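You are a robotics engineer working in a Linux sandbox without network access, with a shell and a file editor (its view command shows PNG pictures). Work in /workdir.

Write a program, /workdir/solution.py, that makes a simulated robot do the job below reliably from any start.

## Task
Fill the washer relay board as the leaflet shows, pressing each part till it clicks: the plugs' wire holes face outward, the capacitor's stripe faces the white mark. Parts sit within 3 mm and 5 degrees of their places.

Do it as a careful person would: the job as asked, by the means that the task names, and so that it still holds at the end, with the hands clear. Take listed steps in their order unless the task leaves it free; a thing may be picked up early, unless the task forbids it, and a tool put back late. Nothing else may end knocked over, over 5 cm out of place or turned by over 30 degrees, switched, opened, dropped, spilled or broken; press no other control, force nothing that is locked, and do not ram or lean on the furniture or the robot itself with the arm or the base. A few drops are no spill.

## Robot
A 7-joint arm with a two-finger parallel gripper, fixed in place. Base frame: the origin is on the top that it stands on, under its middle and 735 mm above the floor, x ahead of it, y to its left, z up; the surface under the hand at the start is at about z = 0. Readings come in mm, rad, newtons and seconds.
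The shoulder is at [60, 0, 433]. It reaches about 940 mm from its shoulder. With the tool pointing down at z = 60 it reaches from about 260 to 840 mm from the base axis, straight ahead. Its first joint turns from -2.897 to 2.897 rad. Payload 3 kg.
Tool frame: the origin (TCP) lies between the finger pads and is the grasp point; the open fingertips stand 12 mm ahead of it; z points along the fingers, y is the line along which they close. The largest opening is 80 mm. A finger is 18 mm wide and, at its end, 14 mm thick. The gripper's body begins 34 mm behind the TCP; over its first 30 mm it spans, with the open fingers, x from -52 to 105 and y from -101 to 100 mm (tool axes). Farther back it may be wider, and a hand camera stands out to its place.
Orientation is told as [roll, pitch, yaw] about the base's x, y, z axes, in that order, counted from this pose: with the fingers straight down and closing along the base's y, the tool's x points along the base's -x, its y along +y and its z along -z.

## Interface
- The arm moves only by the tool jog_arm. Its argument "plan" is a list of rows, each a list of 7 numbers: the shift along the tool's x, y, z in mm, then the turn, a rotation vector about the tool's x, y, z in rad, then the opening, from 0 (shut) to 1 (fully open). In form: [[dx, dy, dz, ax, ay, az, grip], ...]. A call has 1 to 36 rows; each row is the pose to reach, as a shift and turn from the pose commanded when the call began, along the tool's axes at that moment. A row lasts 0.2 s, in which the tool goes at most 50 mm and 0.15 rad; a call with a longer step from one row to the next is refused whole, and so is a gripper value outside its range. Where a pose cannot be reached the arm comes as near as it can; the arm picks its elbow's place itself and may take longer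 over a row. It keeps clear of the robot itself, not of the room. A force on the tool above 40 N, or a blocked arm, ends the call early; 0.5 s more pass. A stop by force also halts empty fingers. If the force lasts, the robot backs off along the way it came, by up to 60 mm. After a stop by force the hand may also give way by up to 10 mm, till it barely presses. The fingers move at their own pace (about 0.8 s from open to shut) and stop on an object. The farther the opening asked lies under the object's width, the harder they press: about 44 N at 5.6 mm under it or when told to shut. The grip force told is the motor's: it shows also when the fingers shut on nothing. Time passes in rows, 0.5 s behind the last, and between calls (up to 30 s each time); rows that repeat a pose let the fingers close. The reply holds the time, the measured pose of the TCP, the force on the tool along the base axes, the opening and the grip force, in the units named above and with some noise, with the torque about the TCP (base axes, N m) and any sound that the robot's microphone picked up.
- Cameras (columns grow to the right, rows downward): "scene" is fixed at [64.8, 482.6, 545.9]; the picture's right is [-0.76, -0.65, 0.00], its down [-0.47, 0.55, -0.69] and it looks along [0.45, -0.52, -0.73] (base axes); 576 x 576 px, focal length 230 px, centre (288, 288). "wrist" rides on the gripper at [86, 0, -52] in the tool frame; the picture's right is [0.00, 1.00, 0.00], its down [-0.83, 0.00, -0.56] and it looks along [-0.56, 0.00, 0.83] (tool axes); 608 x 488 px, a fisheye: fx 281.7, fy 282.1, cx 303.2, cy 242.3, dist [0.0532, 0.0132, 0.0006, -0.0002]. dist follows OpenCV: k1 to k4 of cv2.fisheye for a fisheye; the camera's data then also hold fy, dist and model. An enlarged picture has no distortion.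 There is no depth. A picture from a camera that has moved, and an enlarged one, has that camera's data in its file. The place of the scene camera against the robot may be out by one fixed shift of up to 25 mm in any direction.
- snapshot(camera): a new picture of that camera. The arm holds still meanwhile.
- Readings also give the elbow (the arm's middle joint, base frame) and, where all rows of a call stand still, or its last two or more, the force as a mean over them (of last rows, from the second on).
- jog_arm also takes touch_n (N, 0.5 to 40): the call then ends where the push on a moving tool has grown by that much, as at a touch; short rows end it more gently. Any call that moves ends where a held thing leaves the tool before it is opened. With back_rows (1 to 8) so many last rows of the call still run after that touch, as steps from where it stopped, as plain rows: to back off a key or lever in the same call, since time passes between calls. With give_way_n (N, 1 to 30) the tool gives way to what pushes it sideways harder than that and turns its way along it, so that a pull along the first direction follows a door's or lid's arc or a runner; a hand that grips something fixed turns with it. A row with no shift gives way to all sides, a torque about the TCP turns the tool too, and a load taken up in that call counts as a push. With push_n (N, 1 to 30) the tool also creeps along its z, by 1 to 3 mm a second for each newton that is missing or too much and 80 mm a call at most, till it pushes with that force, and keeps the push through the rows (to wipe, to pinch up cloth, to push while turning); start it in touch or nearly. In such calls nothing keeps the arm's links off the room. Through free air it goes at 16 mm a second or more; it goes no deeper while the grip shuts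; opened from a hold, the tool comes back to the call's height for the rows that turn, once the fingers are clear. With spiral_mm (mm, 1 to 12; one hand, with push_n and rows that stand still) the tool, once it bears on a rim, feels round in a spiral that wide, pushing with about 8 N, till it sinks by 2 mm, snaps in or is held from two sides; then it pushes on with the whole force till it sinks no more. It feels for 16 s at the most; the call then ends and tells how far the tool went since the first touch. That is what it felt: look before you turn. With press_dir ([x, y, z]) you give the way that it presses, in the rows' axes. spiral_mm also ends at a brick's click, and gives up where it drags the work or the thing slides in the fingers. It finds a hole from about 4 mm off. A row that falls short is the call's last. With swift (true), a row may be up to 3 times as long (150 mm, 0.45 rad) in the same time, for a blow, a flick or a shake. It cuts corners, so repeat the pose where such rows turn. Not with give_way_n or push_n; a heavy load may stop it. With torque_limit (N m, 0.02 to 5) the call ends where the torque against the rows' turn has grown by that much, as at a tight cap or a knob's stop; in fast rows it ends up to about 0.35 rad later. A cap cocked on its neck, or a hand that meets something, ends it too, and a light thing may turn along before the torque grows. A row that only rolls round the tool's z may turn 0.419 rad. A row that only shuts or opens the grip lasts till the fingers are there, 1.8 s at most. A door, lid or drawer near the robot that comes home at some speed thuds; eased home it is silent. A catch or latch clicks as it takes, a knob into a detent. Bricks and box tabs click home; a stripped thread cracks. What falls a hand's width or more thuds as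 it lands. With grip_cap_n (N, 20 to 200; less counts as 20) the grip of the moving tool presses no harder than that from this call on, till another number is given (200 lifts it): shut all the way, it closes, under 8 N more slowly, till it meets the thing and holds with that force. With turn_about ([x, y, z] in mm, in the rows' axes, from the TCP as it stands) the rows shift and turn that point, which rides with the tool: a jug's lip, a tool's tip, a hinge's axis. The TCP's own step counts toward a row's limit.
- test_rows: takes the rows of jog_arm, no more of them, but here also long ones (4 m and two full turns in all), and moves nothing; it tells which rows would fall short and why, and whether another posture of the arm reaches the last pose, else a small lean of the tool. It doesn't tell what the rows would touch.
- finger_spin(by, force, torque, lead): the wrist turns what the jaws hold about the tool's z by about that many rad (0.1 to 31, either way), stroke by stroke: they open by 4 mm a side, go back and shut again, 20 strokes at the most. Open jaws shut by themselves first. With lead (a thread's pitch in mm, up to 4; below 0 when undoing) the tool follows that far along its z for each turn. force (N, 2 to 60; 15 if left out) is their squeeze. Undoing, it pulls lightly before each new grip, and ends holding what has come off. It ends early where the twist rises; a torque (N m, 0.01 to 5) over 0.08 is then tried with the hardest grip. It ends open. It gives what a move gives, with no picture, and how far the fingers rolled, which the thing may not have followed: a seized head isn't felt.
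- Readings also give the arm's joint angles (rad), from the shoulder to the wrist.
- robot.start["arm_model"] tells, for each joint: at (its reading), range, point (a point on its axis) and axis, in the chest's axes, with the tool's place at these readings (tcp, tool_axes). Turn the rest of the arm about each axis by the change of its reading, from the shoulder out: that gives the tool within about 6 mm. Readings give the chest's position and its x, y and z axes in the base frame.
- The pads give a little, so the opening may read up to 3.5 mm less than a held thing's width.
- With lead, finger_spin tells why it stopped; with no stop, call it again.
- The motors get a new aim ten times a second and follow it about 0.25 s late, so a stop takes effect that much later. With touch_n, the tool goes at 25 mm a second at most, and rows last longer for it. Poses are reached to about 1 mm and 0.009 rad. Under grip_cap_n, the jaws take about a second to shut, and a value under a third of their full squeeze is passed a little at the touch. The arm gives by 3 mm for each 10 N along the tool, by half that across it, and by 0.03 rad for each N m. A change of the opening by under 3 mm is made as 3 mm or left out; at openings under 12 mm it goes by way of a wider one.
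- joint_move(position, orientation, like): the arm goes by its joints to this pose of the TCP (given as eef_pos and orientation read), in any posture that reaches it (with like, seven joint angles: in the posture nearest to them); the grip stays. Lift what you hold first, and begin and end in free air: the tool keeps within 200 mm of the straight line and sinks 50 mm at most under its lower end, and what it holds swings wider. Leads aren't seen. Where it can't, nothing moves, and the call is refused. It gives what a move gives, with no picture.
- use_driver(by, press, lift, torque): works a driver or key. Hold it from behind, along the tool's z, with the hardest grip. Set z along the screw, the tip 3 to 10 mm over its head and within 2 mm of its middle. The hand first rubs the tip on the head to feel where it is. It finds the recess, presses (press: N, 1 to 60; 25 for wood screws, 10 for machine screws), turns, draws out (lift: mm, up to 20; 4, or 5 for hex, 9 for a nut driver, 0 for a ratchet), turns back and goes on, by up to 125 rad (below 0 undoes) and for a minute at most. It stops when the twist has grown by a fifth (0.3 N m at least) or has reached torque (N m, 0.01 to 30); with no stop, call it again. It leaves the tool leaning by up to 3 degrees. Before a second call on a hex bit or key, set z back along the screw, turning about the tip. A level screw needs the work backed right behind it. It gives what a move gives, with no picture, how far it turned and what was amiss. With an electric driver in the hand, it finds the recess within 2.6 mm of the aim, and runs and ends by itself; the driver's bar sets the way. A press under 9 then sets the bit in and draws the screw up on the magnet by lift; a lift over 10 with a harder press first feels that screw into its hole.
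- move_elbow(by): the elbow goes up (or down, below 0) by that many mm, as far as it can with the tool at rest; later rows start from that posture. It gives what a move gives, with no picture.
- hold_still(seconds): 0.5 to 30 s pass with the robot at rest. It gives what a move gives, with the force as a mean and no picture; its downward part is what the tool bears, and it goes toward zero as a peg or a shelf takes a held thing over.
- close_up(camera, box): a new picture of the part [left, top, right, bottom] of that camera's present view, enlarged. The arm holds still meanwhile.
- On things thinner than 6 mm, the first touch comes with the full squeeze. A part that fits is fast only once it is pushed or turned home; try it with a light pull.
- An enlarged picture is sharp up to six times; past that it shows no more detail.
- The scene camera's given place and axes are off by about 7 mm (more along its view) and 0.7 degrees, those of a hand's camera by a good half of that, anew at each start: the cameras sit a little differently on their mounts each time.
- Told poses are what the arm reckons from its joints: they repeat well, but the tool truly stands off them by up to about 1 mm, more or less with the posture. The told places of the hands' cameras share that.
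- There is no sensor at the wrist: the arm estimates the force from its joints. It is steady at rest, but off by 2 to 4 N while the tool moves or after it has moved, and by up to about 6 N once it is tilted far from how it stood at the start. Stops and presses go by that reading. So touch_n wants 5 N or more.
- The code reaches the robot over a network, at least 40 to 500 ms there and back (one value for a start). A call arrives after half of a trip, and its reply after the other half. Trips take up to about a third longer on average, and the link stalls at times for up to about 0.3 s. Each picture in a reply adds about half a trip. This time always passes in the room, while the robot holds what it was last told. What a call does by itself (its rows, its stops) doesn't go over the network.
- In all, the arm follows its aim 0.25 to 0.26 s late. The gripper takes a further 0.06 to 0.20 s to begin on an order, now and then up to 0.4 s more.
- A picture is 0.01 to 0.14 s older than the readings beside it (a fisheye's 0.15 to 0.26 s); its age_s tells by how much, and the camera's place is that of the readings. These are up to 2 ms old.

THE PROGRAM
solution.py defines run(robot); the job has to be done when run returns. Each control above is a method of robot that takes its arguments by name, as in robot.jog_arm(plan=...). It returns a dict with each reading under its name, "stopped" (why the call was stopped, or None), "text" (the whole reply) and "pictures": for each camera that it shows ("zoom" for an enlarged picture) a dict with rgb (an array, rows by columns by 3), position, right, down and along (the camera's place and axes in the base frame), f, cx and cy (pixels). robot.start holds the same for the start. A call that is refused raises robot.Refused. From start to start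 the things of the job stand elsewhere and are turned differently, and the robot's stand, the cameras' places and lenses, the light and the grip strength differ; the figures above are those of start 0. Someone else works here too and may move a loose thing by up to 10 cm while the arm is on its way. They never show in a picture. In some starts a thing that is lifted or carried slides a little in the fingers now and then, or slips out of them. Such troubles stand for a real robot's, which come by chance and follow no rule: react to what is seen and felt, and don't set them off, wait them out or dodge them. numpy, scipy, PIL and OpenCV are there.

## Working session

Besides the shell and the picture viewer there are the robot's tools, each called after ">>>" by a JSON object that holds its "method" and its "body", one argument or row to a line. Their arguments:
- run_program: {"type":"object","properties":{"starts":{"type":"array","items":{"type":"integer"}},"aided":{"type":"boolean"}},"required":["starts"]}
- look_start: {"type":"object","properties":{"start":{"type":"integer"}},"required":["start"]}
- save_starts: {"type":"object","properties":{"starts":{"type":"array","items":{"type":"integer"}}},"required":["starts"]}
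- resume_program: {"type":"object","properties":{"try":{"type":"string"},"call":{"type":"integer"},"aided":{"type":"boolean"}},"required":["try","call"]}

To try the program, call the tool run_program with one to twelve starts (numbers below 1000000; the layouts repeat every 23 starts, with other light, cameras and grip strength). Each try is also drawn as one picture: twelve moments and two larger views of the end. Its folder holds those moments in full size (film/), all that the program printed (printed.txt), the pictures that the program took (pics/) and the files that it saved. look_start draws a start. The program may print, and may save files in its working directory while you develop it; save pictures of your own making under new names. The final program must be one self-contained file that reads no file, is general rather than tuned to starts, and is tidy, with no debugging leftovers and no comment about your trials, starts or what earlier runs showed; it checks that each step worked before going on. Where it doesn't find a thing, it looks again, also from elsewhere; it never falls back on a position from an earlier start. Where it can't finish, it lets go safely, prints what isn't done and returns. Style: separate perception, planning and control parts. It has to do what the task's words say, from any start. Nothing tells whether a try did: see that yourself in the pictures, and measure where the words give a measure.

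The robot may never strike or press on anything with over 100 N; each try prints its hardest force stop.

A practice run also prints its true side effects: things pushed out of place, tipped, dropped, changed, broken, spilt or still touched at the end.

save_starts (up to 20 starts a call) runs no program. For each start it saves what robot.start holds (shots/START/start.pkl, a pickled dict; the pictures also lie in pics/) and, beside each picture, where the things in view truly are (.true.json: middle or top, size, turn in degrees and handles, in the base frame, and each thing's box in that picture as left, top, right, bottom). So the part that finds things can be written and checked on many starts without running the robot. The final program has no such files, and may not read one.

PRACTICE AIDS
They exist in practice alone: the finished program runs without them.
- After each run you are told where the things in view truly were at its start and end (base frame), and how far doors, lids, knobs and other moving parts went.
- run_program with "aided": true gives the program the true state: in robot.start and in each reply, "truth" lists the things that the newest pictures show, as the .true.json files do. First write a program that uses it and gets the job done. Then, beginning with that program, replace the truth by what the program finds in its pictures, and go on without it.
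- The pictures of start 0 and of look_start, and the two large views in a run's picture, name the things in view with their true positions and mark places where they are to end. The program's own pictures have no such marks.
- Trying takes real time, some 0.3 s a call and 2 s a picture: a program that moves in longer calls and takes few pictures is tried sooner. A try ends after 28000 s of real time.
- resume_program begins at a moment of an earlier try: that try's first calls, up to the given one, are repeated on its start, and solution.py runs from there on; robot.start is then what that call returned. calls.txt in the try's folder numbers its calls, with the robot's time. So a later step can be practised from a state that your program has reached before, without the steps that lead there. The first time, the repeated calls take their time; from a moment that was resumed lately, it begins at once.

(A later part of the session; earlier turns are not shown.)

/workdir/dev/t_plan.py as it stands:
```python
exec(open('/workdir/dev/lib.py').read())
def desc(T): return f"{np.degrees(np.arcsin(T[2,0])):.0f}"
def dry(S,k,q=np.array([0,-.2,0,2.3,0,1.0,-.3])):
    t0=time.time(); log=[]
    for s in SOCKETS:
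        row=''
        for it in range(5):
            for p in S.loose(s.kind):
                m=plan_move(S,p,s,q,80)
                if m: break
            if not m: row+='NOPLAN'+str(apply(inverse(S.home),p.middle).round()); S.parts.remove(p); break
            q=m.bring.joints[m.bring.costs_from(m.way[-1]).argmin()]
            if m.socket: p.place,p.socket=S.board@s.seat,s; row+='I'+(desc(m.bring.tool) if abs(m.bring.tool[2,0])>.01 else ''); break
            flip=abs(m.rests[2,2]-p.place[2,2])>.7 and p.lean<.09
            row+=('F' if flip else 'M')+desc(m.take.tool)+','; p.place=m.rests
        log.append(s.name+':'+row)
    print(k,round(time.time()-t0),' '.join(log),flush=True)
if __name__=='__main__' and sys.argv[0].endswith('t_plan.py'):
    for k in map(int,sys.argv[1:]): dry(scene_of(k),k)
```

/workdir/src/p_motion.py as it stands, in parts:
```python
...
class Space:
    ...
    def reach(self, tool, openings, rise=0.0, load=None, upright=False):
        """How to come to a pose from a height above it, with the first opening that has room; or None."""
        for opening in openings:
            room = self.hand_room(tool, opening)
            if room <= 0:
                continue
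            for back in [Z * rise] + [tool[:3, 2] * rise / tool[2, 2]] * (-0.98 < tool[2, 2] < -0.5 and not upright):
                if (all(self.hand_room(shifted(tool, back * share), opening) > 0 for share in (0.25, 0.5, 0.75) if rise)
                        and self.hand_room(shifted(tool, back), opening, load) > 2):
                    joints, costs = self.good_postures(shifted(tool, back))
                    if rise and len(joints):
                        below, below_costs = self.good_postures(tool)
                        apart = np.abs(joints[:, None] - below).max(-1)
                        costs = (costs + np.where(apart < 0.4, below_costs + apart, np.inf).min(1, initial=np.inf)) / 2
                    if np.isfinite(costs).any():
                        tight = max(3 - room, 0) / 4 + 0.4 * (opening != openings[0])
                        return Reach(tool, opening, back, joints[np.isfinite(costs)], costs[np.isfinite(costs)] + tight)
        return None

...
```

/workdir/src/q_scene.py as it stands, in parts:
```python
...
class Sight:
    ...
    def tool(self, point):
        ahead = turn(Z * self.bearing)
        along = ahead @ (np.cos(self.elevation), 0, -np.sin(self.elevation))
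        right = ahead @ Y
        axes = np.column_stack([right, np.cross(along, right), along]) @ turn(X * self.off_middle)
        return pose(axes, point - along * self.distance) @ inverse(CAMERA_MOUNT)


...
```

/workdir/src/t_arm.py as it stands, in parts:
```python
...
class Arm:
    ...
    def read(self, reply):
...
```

```bash
cd /workdir && python3 - <<'EOF'
s=open('src/p_motion.py').read()
s=s.replace('''            for back in [Z * rise] + [tool[:3, 2] * rise / tool[2, 2]] * (-0.98 < tool[2, 2] < -0.5 and not upright):
''','''            aslant = [tool[:3, 2] * rise / tool[2, 2]] if rise and not upright and -0.98 < tool[2, 2] < -0.5 else []
            for back in [Z * rise] + aslant:
''')
open('src/p_motion.py','w').write(s)
EOF
export OMP_NUM_THREADS=1 OPENBLAS_NUM_THREADS=1; time (timeout 500 python3 dev/t_plan.py 18 4 8 10 12 14 16 20 22 > /tmp/o1 2>&1 & timeout 500 python3 dev/t_plan.py 2 5 7 9 11 13 15 17 19 >/tmp/o2 2>&1; wait; cat /tmp/o1 /tmp/o2)
```

```text
18 21 C1:F-26,I T1:I K4:I HS:I K1:I K2:I K3:F-30,I F1:F46,I BZ:M0,F-26,I J3:M28,F-30,I J2:F-30,I J1:M-27,F-30,I
4 23 C1:F46,I T1:I K4:F-30,I HS:M28,F-30,I K1:M0,F-26,I K2:M0,F-26,I K3:I F1:F-30,I-30 BZ:M-27,I J3:F-30,I J2:M-14,F-30,I12 J1:F-30,I-30
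8 23 C1:F46,I T1:M0,I K4:M0,F-30,I HS:F-30,I K1:M0,F-30,I K2:M0,F-30,I K3:F-30,I F1:F-30,I-30 BZ:F-30,I J3:M0,F-26,I J2:I22 J1:F-26,I-30
10 17 C1:M0,F-30,I T1:I K4:F-30,I HS:F-30,I K1:I K2:I K3:M0,F-30,I F1:I12 BZ:M-27,I J3:F-26,I J2:M0,F-30,I J1:F-30,I
12 22 C1:M-27,F-30,I T1:I K4:F-30,I HS:M0,F-30,I K1:F-30,I K2:I K3:M0,F-30,I F1:F-30,I-30 BZ:I-22 J3:F-30,I-30 J2:F-30,I-30 J1:M0,F-30,I-30
14 24 C1:M0,F-30,I T1:I K4:F-30,I HS:M28,I K1:F-30,I K2:M14,F-30,I K3:M0,F-30,I F1:F-30,I-30 BZ:M-27,I J3:F-30,I J2:M40,F-30,I12 J1:F42,I-30
16 22 C1:M0,F-30,I T1:I K4:F-30,I HS:M-27,I K1:I K2:F-30,I K3:M0,F-26,I F1:F-30,I12 BZ:M-27,I J3:M0,F-30,I J2:I-22 J1:F-30,I
20 22 C1:F-26,I T1:M0,I K4:F-30,I HS:F-30,I K1:F46,I K2:I K3:F-30,I F1:M-14,F-30,I12 BZ:I J3:NOPLAN[162. -63.  16.] J2:I-30 J1:M0,F-26,I-30
22 24 C1:M0,F-30,I T1:I K4:I HS:I K1:F-30,I K2:F-30,I K3:F-30,I F1:M-27,F-30,I BZ:I J3:NOPLAN[132. -63.  15.] J2:F-30,I12 J1:F-30,I12
2 102 C1:M-27,F-30,I T1:I K4:M0,F-30,I HS:M0,F-30,I K1:F46,I K2:F-30,I K3:F-30,I F1:M40,F-30,I BZ:I J3:M28,M0,M0,M0,M0, J2:F-30,I12 J1:F-30,I
5 25 C1:F-30,I T1:M-14,I K4:F-30,I HS:M-27,I K1:F-30,I K2:F-30,I K3:F-30,I F1:F-30,I-30 BZ:M-27,I J3:M0,F-30,I J2:M14,F-26,I12 J1:F-30,I-30
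7 18 C1:F-26,I T1:I K4:I HS:M-27,I K1:M0,F-30,I K2:I K3:F-30,I F1:F-30,I-30 BZ:I J3:F46,I J2:M28,F-26,I12 J1:F-30,I-30
9 16 C1:F46,I T1:I K4:I HS:M28,F-30,I K1:I K2:M0,F-30,I K3:M0,F-30,I F1:F-30,I-30 BZ:I J3:I12 J2:I22 J1:F-26,I-30
11 23 C1:F-30,I T1:I K4:F-30,I HS:M28,I K1:F-26,I K2:I K3:F-30,I F1:F46,I-30 BZ:M-27,I J3:M0,F-26,I J2:M-14,F-30,I12 J1:M0,F-30,I-30
13 26 C1:M0,F-30,I T1:I K4:F-30,I HS:M-27,I K1:I K2:I K3:M0,F-30,I F1:F-26,I-30 BZ:F-30,I J3:M0,F-30,I-30 J2:M0,F-30,I-30 J1:F-30,I-30
15 24 C1:F-30,I T1:I K4:F42,I HS:M28,F-30,I K1:I K2:F-30,I K3:F-30,I F1:F-30,I12 BZ:F46,I J3:F-30,I J2:F-30,I J1:F-30,I
17 22 C1:F46,I T1:I-12 K4:M0,F-30,I HS:M28,F-30,I K1:I K2:I K3:F-30,I F1:F-30,I-30 BZ:F-30,I J3:M0,F-26,I J2:I22 J1:F-30,I-30
19 21 C1:M0,F-30,I T1:M0,I K4:F-30,F-30,I HS:F-30,I K1:I K2:I K3:F-30,I F1:F-30,I-30 BZ:I J3:F-30,I J2:M-14,F-26,I12 J1:F-26,I-30
real	4m37.569s
user	7m55.255s
sys	0m0.096s
```

```bash
cd /workdir && wc -l src/*.py && ls dev
```

```text
  126 src/a_geometry.py
  109 src/b_robot.py
   72 src/c_job.py
  269 src/d_views.py
  122 src/e_board.py
  221 src/f_parts.py
  123 src/g_marks.py
   49 src/h_spots.py
  105 src/i_clutter.py
  182 src/p_motion.py
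  154 src/q_scene.py
  259 src/r_moves.py
   88 src/t_arm.py
 1879 total
base.py
collect.py
data.py
dev2.py
exp1.py
exp2.py
fitboard.py
fitboard2.py
layouts.py
lib.py
mkscenes.py
mont.py
montc.py
run_collect.py
t_board.py
t_dims.py
t_locate.py
t_plan.py
tab3.py
```

```bash
cd /workdir && cat src/a_geometry.py src/b_robot.py src/c_job.py
```

```text
"""Fills the washer relay board: finds the parts, stands them up and presses them into their sockets.

Lengths are in mm, angles in rad, forces in N. A pose is a 4 x 4 matrix in the base frame.
"""
import functools
import heapq
import itertools
from dataclasses import dataclass, field

import cv2
import numpy as np
from scipy import ndimage, optimize
from scipy.spatial.transform import Rotation

# ======================================================================================
# Geometry
# ======================================================================================

X, Y, Z = np.eye(3)
DEG = np.pi / 180
TOOL_DOWN = np.diag([-1.0, 1.0, -1.0])


def pose(rotation=None, position=(0, 0, 0)):
    matrix = np.eye(4)
    if rotation is not None:
        matrix[:3, :3] = rotation
    matrix[:3, 3] = position
    return matrix


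def turn(vector):
    """The rotation matrix of a rotation vector."""
    return cv2.Rodrigues(np.asarray(vector, float))[0]


def turn_vector(rotation):
    return Rotation.from_matrix(rotation).as_rotvec()


def flat_pose(x, y, yaw, z=0.0):
    return pose(turn(Z * yaw), (x, y, z))


def yaw_of(matrix):
    return np.arctan2(matrix[1, 0], matrix[0, 0])


def inverse(matrix):
    return pose(matrix[:3, :3].T, -matrix[:3, :3].T @ matrix[:3, 3])


def apply(matrix, points):
    return np.asarray(points, float) @ matrix[:3, :3].T + matrix[:3, 3]


def shifted(matrix, shift):
    return pose(matrix[:3, :3], matrix[:3, 3] + shift)


def between(start, end, share):
    """The pose that lies this share of the way from start to end."""
    rotation = start[:3, :3] @ turn(turn_vector(start[:3, :3].T @ end[:3, :3]) * share)
    return pose(rotation, start[:3, 3] + (end[:3, 3] - start[:3, 3]) * share)


def gap(first, second):
    """Distance and angle between two poses."""
    cosine = (np.trace(first[:3, :3].T @ second[:3, :3]) - 1) / 2
    return np.linalg.norm(first[:3, 3] - second[:3, 3]), np.arccos(np.clip(cosine, -1, 1))


def unit(vector):
    vector = np.asarray(vector, float)
    return vector / np.maximum(np.linalg.norm(vector, axis=-1, keepdims=True), 1e-9)


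def wrap(angle, period=2 * np.pi):
    return (angle + period / 2) % period - period / 2


def grid(*axes):
    return np.stack(np.meshgrid(*axes, indexing="ij"), -1).reshape(-1, len(axes))


def spaced(low, high, step):
    return np.linspace(low, high, max(2, int(np.ceil((high - low) / step)) + 1))


@dataclass
class Box:
    frame: np.ndarray
    half: np.ndarray

    @staticmethod
    def spanning(low, high):
        low, high = np.array(low, float), np.array(high, float)
        return Box(pose(None, (low + high) / 2), np.abs(high - low) / 2)

    def placed(self, matrix):
        return Box(matrix @ self.frame, self.half)

    def grown(self, margin):
        return Box(self.frame, self.half + margin)

    def corners(self):
        return apply(self.frame, grid(*[(-1, 1)] * 3) * self.half)

    def skin(self, step):
        """Points that cover the surface."""
        points = grid(*[spaced(-h, h, step) for h in self.half])
        return apply(self.frame, points[(np.abs(points) > self.half - 1e-6).any(1)])

    def distance(self, points):
        """Signed distance of points, below zero inside."""
        beyond = np.abs((points - self.frame[:3, 3]) @ self.frame[:3, :3]) - self.half
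        return np.linalg.norm(np.maximum(beyond, 0), axis=-1) + np.minimum(beyond.max(-1), 0)

    def hides(self, points, eye):
        """Whether the box stands between the eye and each point."""
        start = (eye - self.frame[:3, 3]) @ self.frame[:3, :3]
        rays = (points - eye) @ self.frame[:3, :3] + 1e-9
        near, far = (-self.half - start) / rays, (self.half - start) / rays
        enter, leave = np.minimum(near, far).max(-1), np.maximum(near, far).min(-1)
        return (enter < leave) & (enter < 1) & (leave > 0)


# ======================================================================================
# The robot's own shape and kinematics
# ======================================================================================

SHOULDER = np.array([60.0, 0.0, 433.0])
LINKS = [(0, 0, 0), (0, 0, -90), (0, 316, 90), (82.5, 0, 90), (-82.5, 384, -90), (0, 0, 90), (88, 0, 90)]
JOINT_SIGN = np.array([1, 1, 1, -1, 1, -1, 1])
JOINT_ZERO = np.array([0, 0, 0, 0, 0, np.pi, np.pi / 4])
JOINT_LOW = np.array([-2.862, -1.728, -2.862, 0.105, -2.862, -0.576, -3.648])
JOINT_HIGH = np.array([2.862, 1.728, 2.862, 3.037, 2.862, 3.124, 2.077])
FLANGE_TO_TOOL = flat_pose(0, 0, 3 * np.pi / 4, 207)

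FULL_OPENING = 80.0
FINGERTIP = 12.0
FINGER_THICKNESS = 15.0
STAND = Box.spanning((-190, -127, 70), (151, 211, 100))
PEDESTAL = Box.spanning((-125, -125, 0), (125, 125, 72))
COLUMN = Box.spanning((-95, -85, 100), (132, 85, 240))
POLE = Box.spanning((-185, 135, 100), (-115, 205, 1500))
BASE_BOXES = [STAND, PEDESTAL, COLUMN, POLE]

HAND_BODY = [
    Box.spanning((-20, -102, -50), (20, 102, -34)),
    Box.spanning((-26, -104, -75), (26, 104, -50)),
    Box.spanning((-32, -104, -104), (32, 104, -75)),
    Box.spanning((-52, -16, -80), (-28, 16, -44)),
    Box(pose(turn(Y * -0.597), (92, 0, -65)), np.array([11.5, 14, 11.5])),
    Box(pose(turn(Y * -0.42), (56, 0, -83)), np.array([32, 6, 5])),
    Box.spanning((-44, -44, -160), (44, 44, -104)),
    Box.spanning((-32, -94, -150), (32, 104, -104)),
]

# Balls that cover the arm: the link that carries each, its place on that link, its radius.
ARM_BALLS = [
    (2, (0, 0, -130), 66), (2, (0, 0, -60), 66), (2, (40, 20, -10), 66), (3, (0, 0, 45), 62), (3, (0, 0, -45), 62),
    (4, (0, 0, -290), 66), (4, (0, 10, -220), 64), (4, (0, 55, -140), 48), (4, (0, 75, -70), 45),
    (4, (0, 60, 0), 62), (5, (0, 0, 0), 56), (5, (88, 25, 0), 54), (5, (88, -25, 0), 50),
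]


def finger_boxes(opening):
    """The two fingers, each as pad, slanted shank and root, in the tool frame."""
    boxes = []
    for side in (-1, 1):
        inner = side * opening / 2
        boxes += [
            Box.spanning((-9, inner, -5.5), (9, inner + side * FINGER_THICKNESS, FINGERTIP)),
            Box(pose(turn(X * side * 0.6), (0, inner + side * 16.5, -14)), np.array([10, 4, 11])),
            Box.spanning((-10.5, inner + side * 10, -34), (10.5, inner + side * 26, -21)),
        ]
    return boxes


def link_step(index, angle):
    """The pose of a link on the one before it, for an array of angles of its joint."""
    reach, rise, twist = LINKS[index]
    ca, sa, c, s = np.cos(twist * DEG), np.sin(twist * DEG), np.cos(angle), np.sin(angle)
    one, zero = np.ones_like(c), np.zeros_like(c)
    rows = [[c, -s, zero, reach * one], [s * ca, c * ca, -sa * one, -rise * sa * one],
            [s * sa, c * sa, ca * one, rise * ca * one], [zero, zero, zero, one]]
    return np.moveaxis(np.array(rows), (0, 1), (-2, -1))


def link_poses(joints):
    """The poses of the seven links and of the tool, for one set of joint readings or many."""
    angles = np.asarray(joints) * JOINT_SIGN + JOINT_ZERO
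    frames, frame = [], pose(None, SHOULDER)
    for index in range(7):
        frame = frame @ link_step(index, angles[..., index])
        frames.append(frame)
    return frames + [frame @ FLANGE_TO_TOOL]


def arm_balls(joints):
    frames = link_poses(joints)
    centres = [frames[link][..., :3, :3] @ np.array(place, float) + frames[link][..., :3, 3]
               for link, place, _ in ARM_BALLS]
    return np.stack(centres, -2), np.array([radius for _, _, radius in ARM_BALLS], float)


def postures(tool):
    """Sets of joint readings that reach a tool pose, sampled over the last joint."""
    last = np.arange(JOINT_LOW[6] + 0.02, JOINT_HIGH[6], 0.05) + JOINT_ZERO[6]
    wrist = tool @ inverse(FLANGE_TO_TOOL) @ np.linalg.inv(link_step(6, last))
    span = wrist[:, :3, 3] - SHOULDER
    upper, fore, offset = LINKS[2][1], LINKS[4][1], LINKS[3][0]
    a, b = upper * fore - offset ** 2, -offset * (upper + fore)
    cosine = ((span ** 2).sum(1) - upper ** 2 - fore ** 2 - 2 * offset ** 2) / (2 * np.hypot(a, b))
    elbow = np.arctan2(b, a) - np.arccos(np.clip(cosine, -1, 1))
    across = offset * (np.cos(elbow) - 1) + upper * np.sin(elbow)
    along = fore - offset * np.sin(elbow) + upper * np.cos(elbow)
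    seen = np.einsum("nji,nj->ni", wrist[:, :3, :3], span)
    sine = seen[:, 2] / np.where(np.abs(across) < 1e-6, 1e-6, across)
    possible = (np.abs(cosine) < 1) & (np.abs(sine) < 1)
    found = []
    for roll in (np.arcsin(np.clip(sine, -1, 1)), np.pi - np.arcsin(np.clip(sine, -1, 1))):
        bend = np.arctan2(along, across * np.cos(roll)) - np.arctan2(seen[:, 1], seen[:, 0])
        forearm = link_step(3, elbow) @ link_step(4, roll) @ link_step(5, bend)
        ball = wrist[:, :3, :3] @ forearm[:, :3, :3].transpose(0, 2, 1)
        for sign in (1, -1):
            angles = np.stack([np.arctan2(sign * ball[:, 1, 2], sign * ball[:, 0, 2]),
                               sign * np.arccos(np.clip(ball[:, 2, 2], -1, 1)),
                               np.arctan2(sign * ball[:, 2, 1], -sign * ball[:, 2, 0]), elbow, roll, bend, last], 1)
            middle = (JOINT_LOW + JOINT_HIGH) / 2
            found.append((middle + wrap((angles - JOINT_ZERO) * JOINT_SIGN - middle))[possible])
    found = np.concatenate(found)
    return found[((found > JOINT_LOW) & (found < JOINT_HIGH)).all(1)]



# ======================================================================================
# The job: the parts, the board and the leaflet's steps
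# ======================================================================================

@dataclass(frozen=True)
class Kind:
    """A kind of part. Its x is its long side, its z points up when it is fitted, its front looks along -y.

    A keyed part has to face the right way; the others may also be fitted turned round.
    """
    name: str
    size: tuple
    colour: str
    round: bool = False
    keyed: bool = False
    pins: float = 0.0

    @property
    def half(self):
        return np.array(self.size) / 2

    @property
    def box(self):
        """The room that the part takes, pins included, about the middle of its body."""
        return Box.spanning(-self.half - Z * self.pins, self.half)


TRANSFORMER = Kind("transformer", (32, 27, 24), "orange", pins=2)
CAPACITOR = Kind("capacitor", (18, 18, 30), "blue", round=True, keyed=True)
HEAT_SINK = Kind("heat sink", (28, 16, 26), "metal")
HEATER_RELAY = Kind("heater relay", (28, 13, 20), "yellow", pins=2)
CUBE_RELAY = Kind("cube relay", (19, 15, 19), "black", pins=2)
BUZZER = Kind("buzzer", (16, 16, 16), "black", round=True)
FUSE = Kind("fuse carrier", (25, 11, 16), "green", pins=2)
RED_PLUG = Kind("red plug", (13, 13, 19), "red", keyed=True)
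WHITE_PLUG = Kind("white plug", (18, 13, 19), "white", keyed=True)
BLUE_PLUG = Kind("blue plug", (23, 13, 19), "blue", keyed=True)


@dataclass(frozen=True)
class Socket:
    """A socket of the board. The board's x runs along its rows, its y away from the edge with the plugs."""
    name: str
    kind: Kind
    x: float
    y: float
    step: int

    @property
    def seat(self):
        """The pose of the fitted part on the board: wire holes and stripe look along -y."""
        return pose(None, (self.x, self.y, SOCKET_FLOOR + self.kind.pins + self.kind.half[2]))


SOCKETS = [
    Socket("C1", CAPACITOR, -20, 38, 2), Socket("T1", TRANSFORMER, -68, 36, 2),
    Socket("K4", HEATER_RELAY, 73, 38, 3), Socket("HS", HEAT_SINK, 24, 38, 3),
    Socket("K1", CUBE_RELAY, -66, -2, 4), Socket("K2", CUBE_RELAY, -21, -2, 4), Socket("K3", CUBE_RELAY, 24, -2, 4),
    Socket("F1", FUSE, -70, -42, 5), Socket("BZ", BUZZER, 72, -2, 5),
    Socket("J3", BLUE_PLUG, 69, -42, 6), Socket("J2", WHITE_PLUG, 20, -42, 6), Socket("J1", RED_PLUG, -24, -42, 6),
]
KINDS = list(dict.fromkeys(socket.kind for socket in SOCKETS))

# Heights over the bench, and the fixture in the board's axes.
BOARD_TOP, SOCKET_FLOOR, SOCKET_TOP = 20.4, 22.0, 27.0
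SOCKET_WALL, SOCKET_PLAY = 2.9, 0.6
PLATE = Box.spanning((-335, -80, 0), (335, 80, 9))
PLATE_TOP = 9.0
FRAME = Box.spanning((-108.5, -68.5, 0), (108.5, 68.5, 26))
FRAME_TOP, RIM_WIDTH = 26.0, 8.0
```

```bash
cd /workdir && cat src/d_views.py src/e_board.py
```

```text
# ======================================================================================
# Perception: pictures, and fitting wire models to them
# ======================================================================================

CAMERA_MOUNT = pose(turn(Y * -0.5974) @ turn(Z * np.pi / 2), (86.4, 0, -51.8))
# For each colour its hue and that hue's half width in degrees, and its least saturation.
HUES = {"orange": (22, 8, 0.36), "yellow": (49, 7, 0.4), "green": (137, 25, 0.17), "red": (-3, 13, 0.3),
        "blue": (226, 13, 0.3)}


def nudge(change):
    """The pose of a small shift and turn, given as six numbers."""
    return pose(turn(change[3:6]), change[:3])


class Lens:
    """What all pictures of the hand's camera share: the error of its mount and its colour cast."""

    def __init__(self):
        self.error = np.zeros(6)
        self.balance = np.ones(3, np.float32)


class View:
    """One picture of the hand's camera, with the hand as it stood."""

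    def __init__(self, picture, lens, tool, opening):
        self.rgb, self.lens, self.tool, self.opening = np.asarray(picture["rgb"]), lens, tool, opening
        axes = np.column_stack([picture[name] for name in ("right", "down", "along")])
        self.told = pose(Rotation.from_matrix(axes).as_matrix(), picture["position"])
        self.focal = np.array([picture["f"], picture.get("fy", picture["f"])], float)
        self.centre = np.array([picture["cx"], picture["cy"]], float)
        self.bend = picture.get("dist") if "fish" in str(picture.get("model")) else None
        self.layers = {}

    @property
    def camera(self):
        return self.told @ nudge(self.lens.error)

    @property
    def eye(self):
        return self.camera[:3, 3]

    def pixels(self, points, camera=None):
        seen = apply(inverse(self.camera if camera is None else camera), points)
        if self.bend is None:
            return seen[..., :2] / np.maximum(seen[..., 2:], 1e-3) * self.focal + self.centre
        angle = np.arctan2(np.linalg.norm(seen[..., :2], axis=-1, keepdims=True), seen[..., 2:])
        radius = angle * (1 + sum(k * angle ** (2 * n + 2) for n, k in enumerate(self.bend)))
        return unit(seen[..., :2]) * radius * self.focal + self.centre

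    def scale(self, point):
        """Pixels to a millimetre at a point."""
        offset = point - self.told[:3, 3]
        return self.focal[0] / (max(offset @ self.told[:3, 2], 20) if self.bend is None else np.linalg.norm(offset))

    def covers(self, pixels, border=2):
        inside = ((pixels > border) & (pixels < np.array(self.rgb.shape[1::-1]) - 1 - border)).all(-1)
        return inside if self.bend is None else inside & (np.linalg.norm(pixels - self.centre, axis=-1) < 322)

    def shows(self, points, screens=()):
        """Whether points lie in the picture with neither the hand, the robot nor a screen before them."""
        shown, eye = self.covers(self.pixels(points)), self.eye
        hand = [box.grown(2.5).placed(self.tool) for box in finger_boxes(self.opening) + HAND_BODY[:1]]
        for box in [*hand, *BASE_BOXES, *screens]:
            shown &= ~box.hides(points, eye)
        return shown

    def layer(self, name):
        """The picture as "tones", whose contrast counts alike in light and shade, as "hues", in which shadows
        and creases have no edges, or as its likeness to a named colour."""
        if name not in self.layers:
            if name == "tones":
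                layer = cv2.GaussianBlur(np.log(self.rgb.astype(np.float32) + 24), (0, 0), 0.8)
            elif name == "hues":
                layer = cv2.GaussianBlur(tints(self.rgb), (0, 0), 1.2)
            else:
                layer = likeness(cv2.GaussianBlur(self.rgb * self.lens.balance, (0, 0), 1.0), name)[..., None]
            self.layers[name] = layer
        return self.layers[name]

    def colours(self, points):
        """The colours seen at points, freed from the camera's cast."""
        return sample(self.rgb, self.pixels(points)).astype(np.float32) * self.lens.balance


def tints(colours):
    """Red and blue against green, on a logarithmic scale: a colour without its brightness."""
    tones = np.log(np.asarray(colours, np.float32) + 8)
    return tones[..., ::2] - tones[..., 1:2]


def ramp(values, zero, one):
    return np.clip((values - zero) / (one - zero), 0, 1)


def likeness(image, colour):
    """How much each pixel of a balanced picture looks like a colour, from 0 to 1."""
    hue, saturation, value = cv2.split(cv2.cvtColor(image / np.float32(255), cv2.COLOR_RGB2HSV))
    if colour in HUES:
        middle, width, palest = HUES[colour]
        return (ramp(np.abs(wrap(hue - middle, 360)), width + 2, width - 2) * ramp(saturation, palest - 0.05, palest + 0.05)
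                * ramp(value, 0.04, 0.08))
    light = value / np.percentile(value[::4, ::4], 75)
    warmth = (image[..., 0] - image[..., 2]) / (255 * value + 8)
    if colour == "black":
        return np.maximum(ramp(light, 0.42, 0.25), ramp(np.abs(warmth), 0.12, 0.06) * ramp(light, 0.95, 0.55))
    return ramp(warmth, -0.02, 0.04) * ramp(saturation, 0.3, 0.2) * ramp(light, 0.3, 0.55)


def sample(image, pixels):
    flat = np.asarray(pixels, np.float32).reshape(-1, 2)
    padded = np.zeros((-(-len(flat) // 1024) * 1024 or 1024, 2), np.float32)
    padded[:len(flat)] = flat
    values = cv2.remap(image, padded.reshape(-1, 1024, 2), None, cv2.INTER_LINEAR, borderMode=cv2.BORDER_REPLICATE)
    return values.reshape(len(padded), -1)[:len(flat)].reshape(*np.shape(pixels)[:-1], *image.shape[2:])


@dataclass
class Wire:
    """Points on the edges of a body, each with the edge's direction and the normals of its two faces."""
    points: np.ndarray
    tangents: np.ndarray
    normals: np.ndarray
    smooth: np.ndarray

    @staticmethod
    def joined(wires):
        return Wire(*map(np.concatenate, zip(*(vars(wire).values() for wire in wires))))

    @staticmethod
    def line(start, end, normals, step, smooth=False):
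        count = max(1, round(np.linalg.norm(end - start) / step))
        points = start + (end - start) * ((np.arange(count) + 0.5) / count)[:, None]
        return Wire(points, np.tile(unit(end - start), (count, 1)), np.tile(normals, (count, 1, 1)),
                    np.full(count, smooth))

    @staticmethod
    def prism(outline, low, high, step):
        """A convex outline, anticlockwise, drawn up from one height to another."""
        corners = np.column_stack([outline, np.zeros(len(outline))])
        sides = unit(np.cross(np.roll(corners, -1, 0) - corners, Z))
        wires = []
        for start, end, side, before in zip(corners, np.roll(corners, -1, 0), sides, np.roll(sides, 1, 0)):
            wires += [Wire.line(start + Z * high, end + Z * high, (side, Z), step),
                      Wire.line(start + Z * low, end + Z * low, (side, -Z), step),
                      Wire.line(start + Z * low, start + Z * high, (side, before), step, side @ before > 0.9)]
        return Wire.joined(wires)

    @staticmethod
    def drawn(outline, height, step):
        """An outline that lies on a level face."""
        corners = np.column_stack([outline, np.full(len(outline), height)])
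        return Wire.joined([Wire.line(a, b, (Z, Z), step) for a, b in zip(corners, np.roll(corners, -1, 0))])

    def only(self, chosen):
        return Wire(*(values[chosen] for values in vars(self).values()))

    def placed(self, matrix):
        return Wire(apply(matrix, self.points), self.tangents @ matrix[:3, :3].T, self.normals @ matrix[:3, :3].T,
                    self.smooth)

    def facing(self, eye):
        """Which points can be seen from the eye, and which of them lie on the body's outline."""
        front = np.einsum("nki,ni->nk", self.normals, unit(eye - self.points)) > 0
        outline = front[:, 0] != front[:, 1]
        return outline | (front[:, 0] & ~self.smooth), outline


def rectangle(length, width):
    return np.array([(1, 1), (-1, 1), (-1, -1), (1, -1)]) * (length / 2, width / 2)


def circle(diameter, corners=36):
    angles = np.arange(corners) * 2 * np.pi / corners
    return np.column_stack([np.cos(angles), np.sin(angles)]) * diameter / 2


def edge_profiles(view, wire, reach, camera, layer):
    """Pixels and picture normals of a placed wire, and the contrast at steps along each normal."""
    pixels = view.pixels(wire.points, camera)
    along = unit(view.pixels(wire.points + 0.2 * wire.tangents, camera) - pixels)
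    across = along[:, ::-1] * (1, -1)
    scale = view.scale(wire.points.mean(0))
    step = max(0.5, 0.12 * scale)
    offsets = np.arange(-int(reach * scale / step) - 3, int(reach * scale / step) + 4) * step
    places = pixels[:, None] + across[:, None] * offsets[:, None]
    along = along[:, None] * max(1, 0.4 * scale)
    tones = sum(sample(view.layer(layer), places + along * shift) for shift in (-1, 0, 1)) / 3
    return pixels, across, offsets[2:-2], np.linalg.norm(tones[:, 4:] - tones[:, :-4], axis=-1)


def nearest_edges(view, wire, reach, camera, layer):
    """For each point of a placed wire, the pixel of the likeliest edge, the normal there and a weight."""
    pixels, across, offsets, contrast = edge_profiles(view, wire, reach, camera, layer)
    peaks = (contrast[:, 1:-1] >= contrast[:, :-2]) & (contrast[:, 1:-1] > contrast[:, 2:])
    merit = peaks * np.sqrt(contrast[:, 1:-1]) * np.exp(-0.7 * (offsets[1:-1] / offsets[-1]) ** 2)
    best, rows = merit.argmax(1) + 1, np.arange(len(pixels))
    before, peak, after = (contrast[rows, best + k] for k in (-1, 0, 1))
    finer = np.clip((after - before) / (2 * (2 * peak - before - after) + 1e-6), -0.5, 0.5)
    found = pixels + across * (offsets[best] + finer * (offsets[1] - offsets[0]))[:, None]
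    return found, across, peaks.any(1) * np.clip((peak - 0.04) / 0.16, 0, 1)


def fit_wire(views, wire_for, arrange, values, leeway, reaches, layer="tones"):
    """Adjusts values till a wire model lies on the edges in the pictures.

    wire_for(view, place) gives the points of the model to use, and arrange(values, index) the poses of the
    model and of the camera for a view. Values leave zero by about their leeway. Gives the values, and the
    share of the model's points that lie on an edge.
    """
    values, leeway = np.array(values, float), np.array(leeway, float)
    steps = np.diag(np.minimum(leeway, 1) * 1e-3)
    agreement = 0.0
    for reach in reaches:
        slopes, misses, weights = [], [], []
        for index, view in enumerate(views):
            place, camera = arrange(values, index)
            wire = wire_for(view, place)
            if len(wire.points) < 8:
                continue
            found, across, weight = nearest_edges(view, wire.placed(place), reach, camera, layer)
            across = across / view.scale(apply(place, wire.points.mean(0)))

            def miss(trial):
                model, eye = arrange(trial, index)
                return ((found - view.pixels(apply(model, wire.points), eye)) * across).sum(1)

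            misses.append(miss(values))
            slopes.append(np.column_stack([(misses[-1] - miss(values + step)) / step.sum() for step in steps]))
            weights.append(weight)
        if not misses:
            break
        slope, left, weight = np.concatenate(slopes), np.concatenate(misses), np.concatenate(weights)
        change = np.zeros(len(values))
        for spread in (0.6, 0.4, 0.3):
            trust = weight / (1 + ((left - slope @ change) / (spread * reach)) ** 2) ** 2
            change = np.linalg.solve(slope.T @ (slope * trust[:, None]) + np.diag(leeway ** -2),
                                     slope.T @ (trust * left) - values / leeway ** 2)
        values += change
        agreement = np.mean(np.minimum(2 * weight, 1) * np.exp(-((left - slope @ change) / 0.45) ** 2))
    return values, agreement


def visible_wire(wire, screens=(), outline=False):
    """A chooser of those points of a wire, or of its outline, that a view shows."""
    def choose(view, place):
        placed = wire.placed(place)
        return wire.only(placed.facing(view.eye)[outline] & view.shows(placed.points, screens))
    return choose


def shifted_pixels(view, points, shifts):
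    """The pixels of points under each of many small shifts."""
    pixels = view.pixels(points)
    slopes = (view.pixels(points + np.eye(3)[:, None]) - pixels).reshape(3, -1)
    return (pixels.ravel() + shifts @ slopes).reshape(len(shifts), -1, 2).astype(np.float32)


def edge_merits(view, wire, shifts, blur, layer):
    """How well a placed wire lies within a blur of the picture's edges under each shift, from 0 to 1."""
    wire = wire.only(slice(None, None, max(1, len(wire.points) // 200)))
    across = unit(view.pixels(wire.points + 0.2 * wire.tangents) - view.pixels(wire.points))[:, ::-1] * (1, -1)
    side = (across * max(1.0, blur * view.scale(wire.points.mean(0)))).astype(np.float32)
    places = shifted_pixels(view, wire.points, shifts)
    step = sample(view.layer(layer), places + side) - sample(view.layer(layer), places - side)
    return (np.minimum(np.einsum("snc,snc->sn", step, step) / 0.36, 1) ** 0.25).mean(1)


# ======================================================================================
# Perception: the board
# ======================================================================================

def outline_of(kind, margin=0.0):
    length, width = 2 * (kind.half[:2] + margin)
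    return circle(length) if kind.round else rectangle(length, width)


def socket_wire(socket):
    tight = 0.3 if socket.kind.round else 0.0
    walls = Wire.prism(outline_of(socket.kind, SOCKET_WALL - tight), BOARD_TOP, SOCKET_TOP, 1.6)
    mouth = Wire.drawn(outline_of(socket.kind, SOCKET_PLAY - tight), SOCKET_TOP, 1.6)
    return Wire.joined([walls, mouth]).placed(flat_pose(socket.x, socket.y, 0))


BOARD_WIRE = Wire.joined([socket_wire(socket) for socket in SOCKETS]
                         + [Wire.drawn(rectangle(*2 * (FRAME.half[:2] - inset)), FRAME_TOP, 5) for inset in (0, RIM_WIDTH)])
SOCKET_TINTS = {"F1": (-0.7, -0.4), "J1": (1.0, 0.1), "J3": (-0.4, 0.6)}
BOARD_TINT, PLATE_TINT = (0.3, -0.9), (-0.15, 0.15)


def ground_points(frame, half_x, half_y, step, height):
    """A level grid of points round a frame's origin, as rows along y and columns along x."""
    xs, ys = np.meshgrid(np.arange(-half_x, half_x + 1e-6, step), np.arange(-half_y, half_y + 1e-6, step))
    return apply(frame, np.stack([xs, ys, np.full_like(xs, height)], -1))


def board_pattern(points):
    """The tints of the empty board and of its surroundings at points in its axes, and where they are known."""
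    x, y = np.abs(points[..., 0]), np.abs(points[..., 1])
    pattern = np.zeros((*x.shape, 2), np.float32)
    pattern[(x > FRAME.half[0]) | (y > FRAME.half[1])] = PLATE_TINT
    pattern[(x < FRAME.half[0] - RIM_WIDTH) & (y < FRAME.half[1] - RIM_WIDTH)] = BOARD_TINT
    for socket in SOCKETS:
        inside = (np.abs(points[..., :2] - (socket.x, socket.y)) < socket.kind.half[:2] + SOCKET_WALL).all(-1)
        pattern[inside] = SOCKET_TINTS.get(socket.name, (0, 0))
    return pattern, (x < 175) & (y < PLATE.half[1])


def spot_board(view, around, reach, step=4.0):
    """Rough poses of the board near a place, by its colours; the likeliest comes first."""
    ground = ground_points(pose(None, (*around[:2], 0)), reach + 196, reach + 196, step, SOCKET_FLOOR)
    shown = view.shows(ground).astype(np.float32)[..., None]
    seen = np.clip(tints(view.colours(ground)), -1.1, 1.1) * shown

    def sums(image, pattern):
        return cv2.matchTemplate(image.astype(np.float32), pattern.astype(np.float32), cv2.TM_CCORR)

    found = []
    for yaw in np.arange(0, 360, 4) * DEG:
        pattern, known = board_pattern(ground_points(flat_pose(0, 0, -yaw), 196, 196, step, 0))
        pattern = (pattern - pattern[known].mean(0)) * known[..., None]
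        count = sums(shown, known) + 1
        means = [sums(seen[..., channel], known) / count for channel in (0, 1)]
        spread = sums((seen ** 2).sum(-1), known) - count * (means[0] ** 2 + means[1] ** 2)
        match = sums(seen, pattern) - sum(means[channel] * sums(shown, pattern[..., channel]) for channel in (0, 1))
        match /= np.sqrt((np.maximum(spread, 0) + 0.02 * known.sum()) * (pattern ** 2).sum())
        row, column = np.unravel_index(match.argmax(), match.shape)
        found.append((match.max(), flat_pose(*ground[row + len(pattern) // 2, column + len(pattern) // 2, :2], yaw)))
    distinct = []
    for _, place in sorted(found, key=lambda entry: -entry[0]):
        if all(gap(place, other)[0] > 40 or gap(place, other)[1] > 1 for other in distinct):
            distinct.append(place)
    return distinct[:4]


def fit_board(view, guess, screens=(), reach=16.0, swing=4 * DEG):
    """The board's pose as one picture shows it, and the share of its edges that were found."""
    outlines = visible_wire(BOARD_WIRE, screens, outline=True)
    wire = outlines(view, guess)
    if len(wire.points) < 60:
        return guess, 0.0
    turned = [guess @ flat_pose(0, 0, angle) for angle in np.arange(-swing, swing + 1e-6, 2 * DEG)]
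    shifts = grid(*[spaced(-reach, reach, 2.0)] * 2, [0])
    merits = np.array([edge_merits(view, wire.placed(place), shifts, 2.0, "hues") for place in turned])
    which_turn, which_shift = np.unravel_index(merits.argmax(), merits.shape)
    start = shifted(turned[which_turn], shifts[which_shift] + Z * SOCKET_TOP)

    def arrange(values, _):
        return start @ nudge(values) @ pose(None, -Z * SOCKET_TOP), view.camera

    leeway = (5, 5, 5, 0.02, 0.02, 0.03)
    change, _ = fit_wire([view], outlines, arrange, np.zeros(6), leeway, (5, 4, 3, 2), "hues")
    change, agreement = fit_wire([view], visible_wire(BOARD_WIRE, screens), arrange, change, leeway, (1.4, 1, 0.8, 0.8))
    return arrange(change, 0)[0], agreement


def level(view, board):
    """The level pose at the board's true height that looks like a fitted one."""
    middle = apply(board, Z * SOCKET_TOP)
    ray = middle - view.eye
    return flat_pose(*(middle + ray * (SOCKET_TOP - middle[2]) / ray[2])[:2], yaw_of(board))


def calibrate(views, boards):
    """The error of the camera's mount and the board's pose that explain the poses fitted in several pictures."""
    marks = grid((-70, 70), (-42, 38), [SOCKET_TOP])
    seen = [view.pixels(apply(board, marks)) for view, board in zip(views, boards)]
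    start = level(views[0], boards[0])

    def misses(values):
        board = start @ nudge(values[6:])
        rows = [(view.pixels(apply(board, marks), view.told @ nudge(values[:6])) - pixels).ravel()
                / view.scale(board[:3, 3]) / 0.5 for view, pixels in zip(views, seen)]
        return np.concatenate([*rows, values / (4, 4, 4, 0.008, 0.008, 0.008, 50, 50, 0.5, 0.002, 0.002, 1)])

    values = optimize.least_squares(misses, np.zeros(12), x_scale=(1, 1, 1, 0.005, 0.005, 0.005) * 2).x
    board = start @ nudge(values[6:])
    return values[:6], flat_pose(*board[:2, 3], yaw_of(board)), np.abs(misses(values)[:-12]).max() * 0.5


def colour_balance(views, board):
    """Factors for red, green and blue that make the grey sockets' rims grey."""
    rims = apply(board, np.concatenate([
        Wire.drawn(outline_of(socket.kind, 1.8), SOCKET_TOP, 2).points + (socket.x, socket.y, 0)
        for socket in SOCKETS if socket.y > -20]))
    colours = np.concatenate([sample(view.rgb, view.pixels(rims[view.shows(rims)])) for view in views])
    red, blue = np.exp(-np.median(tints(colours[colours.max(1) < 250]), 0))
    return np.array([red, 1, blue], np.float32)
```

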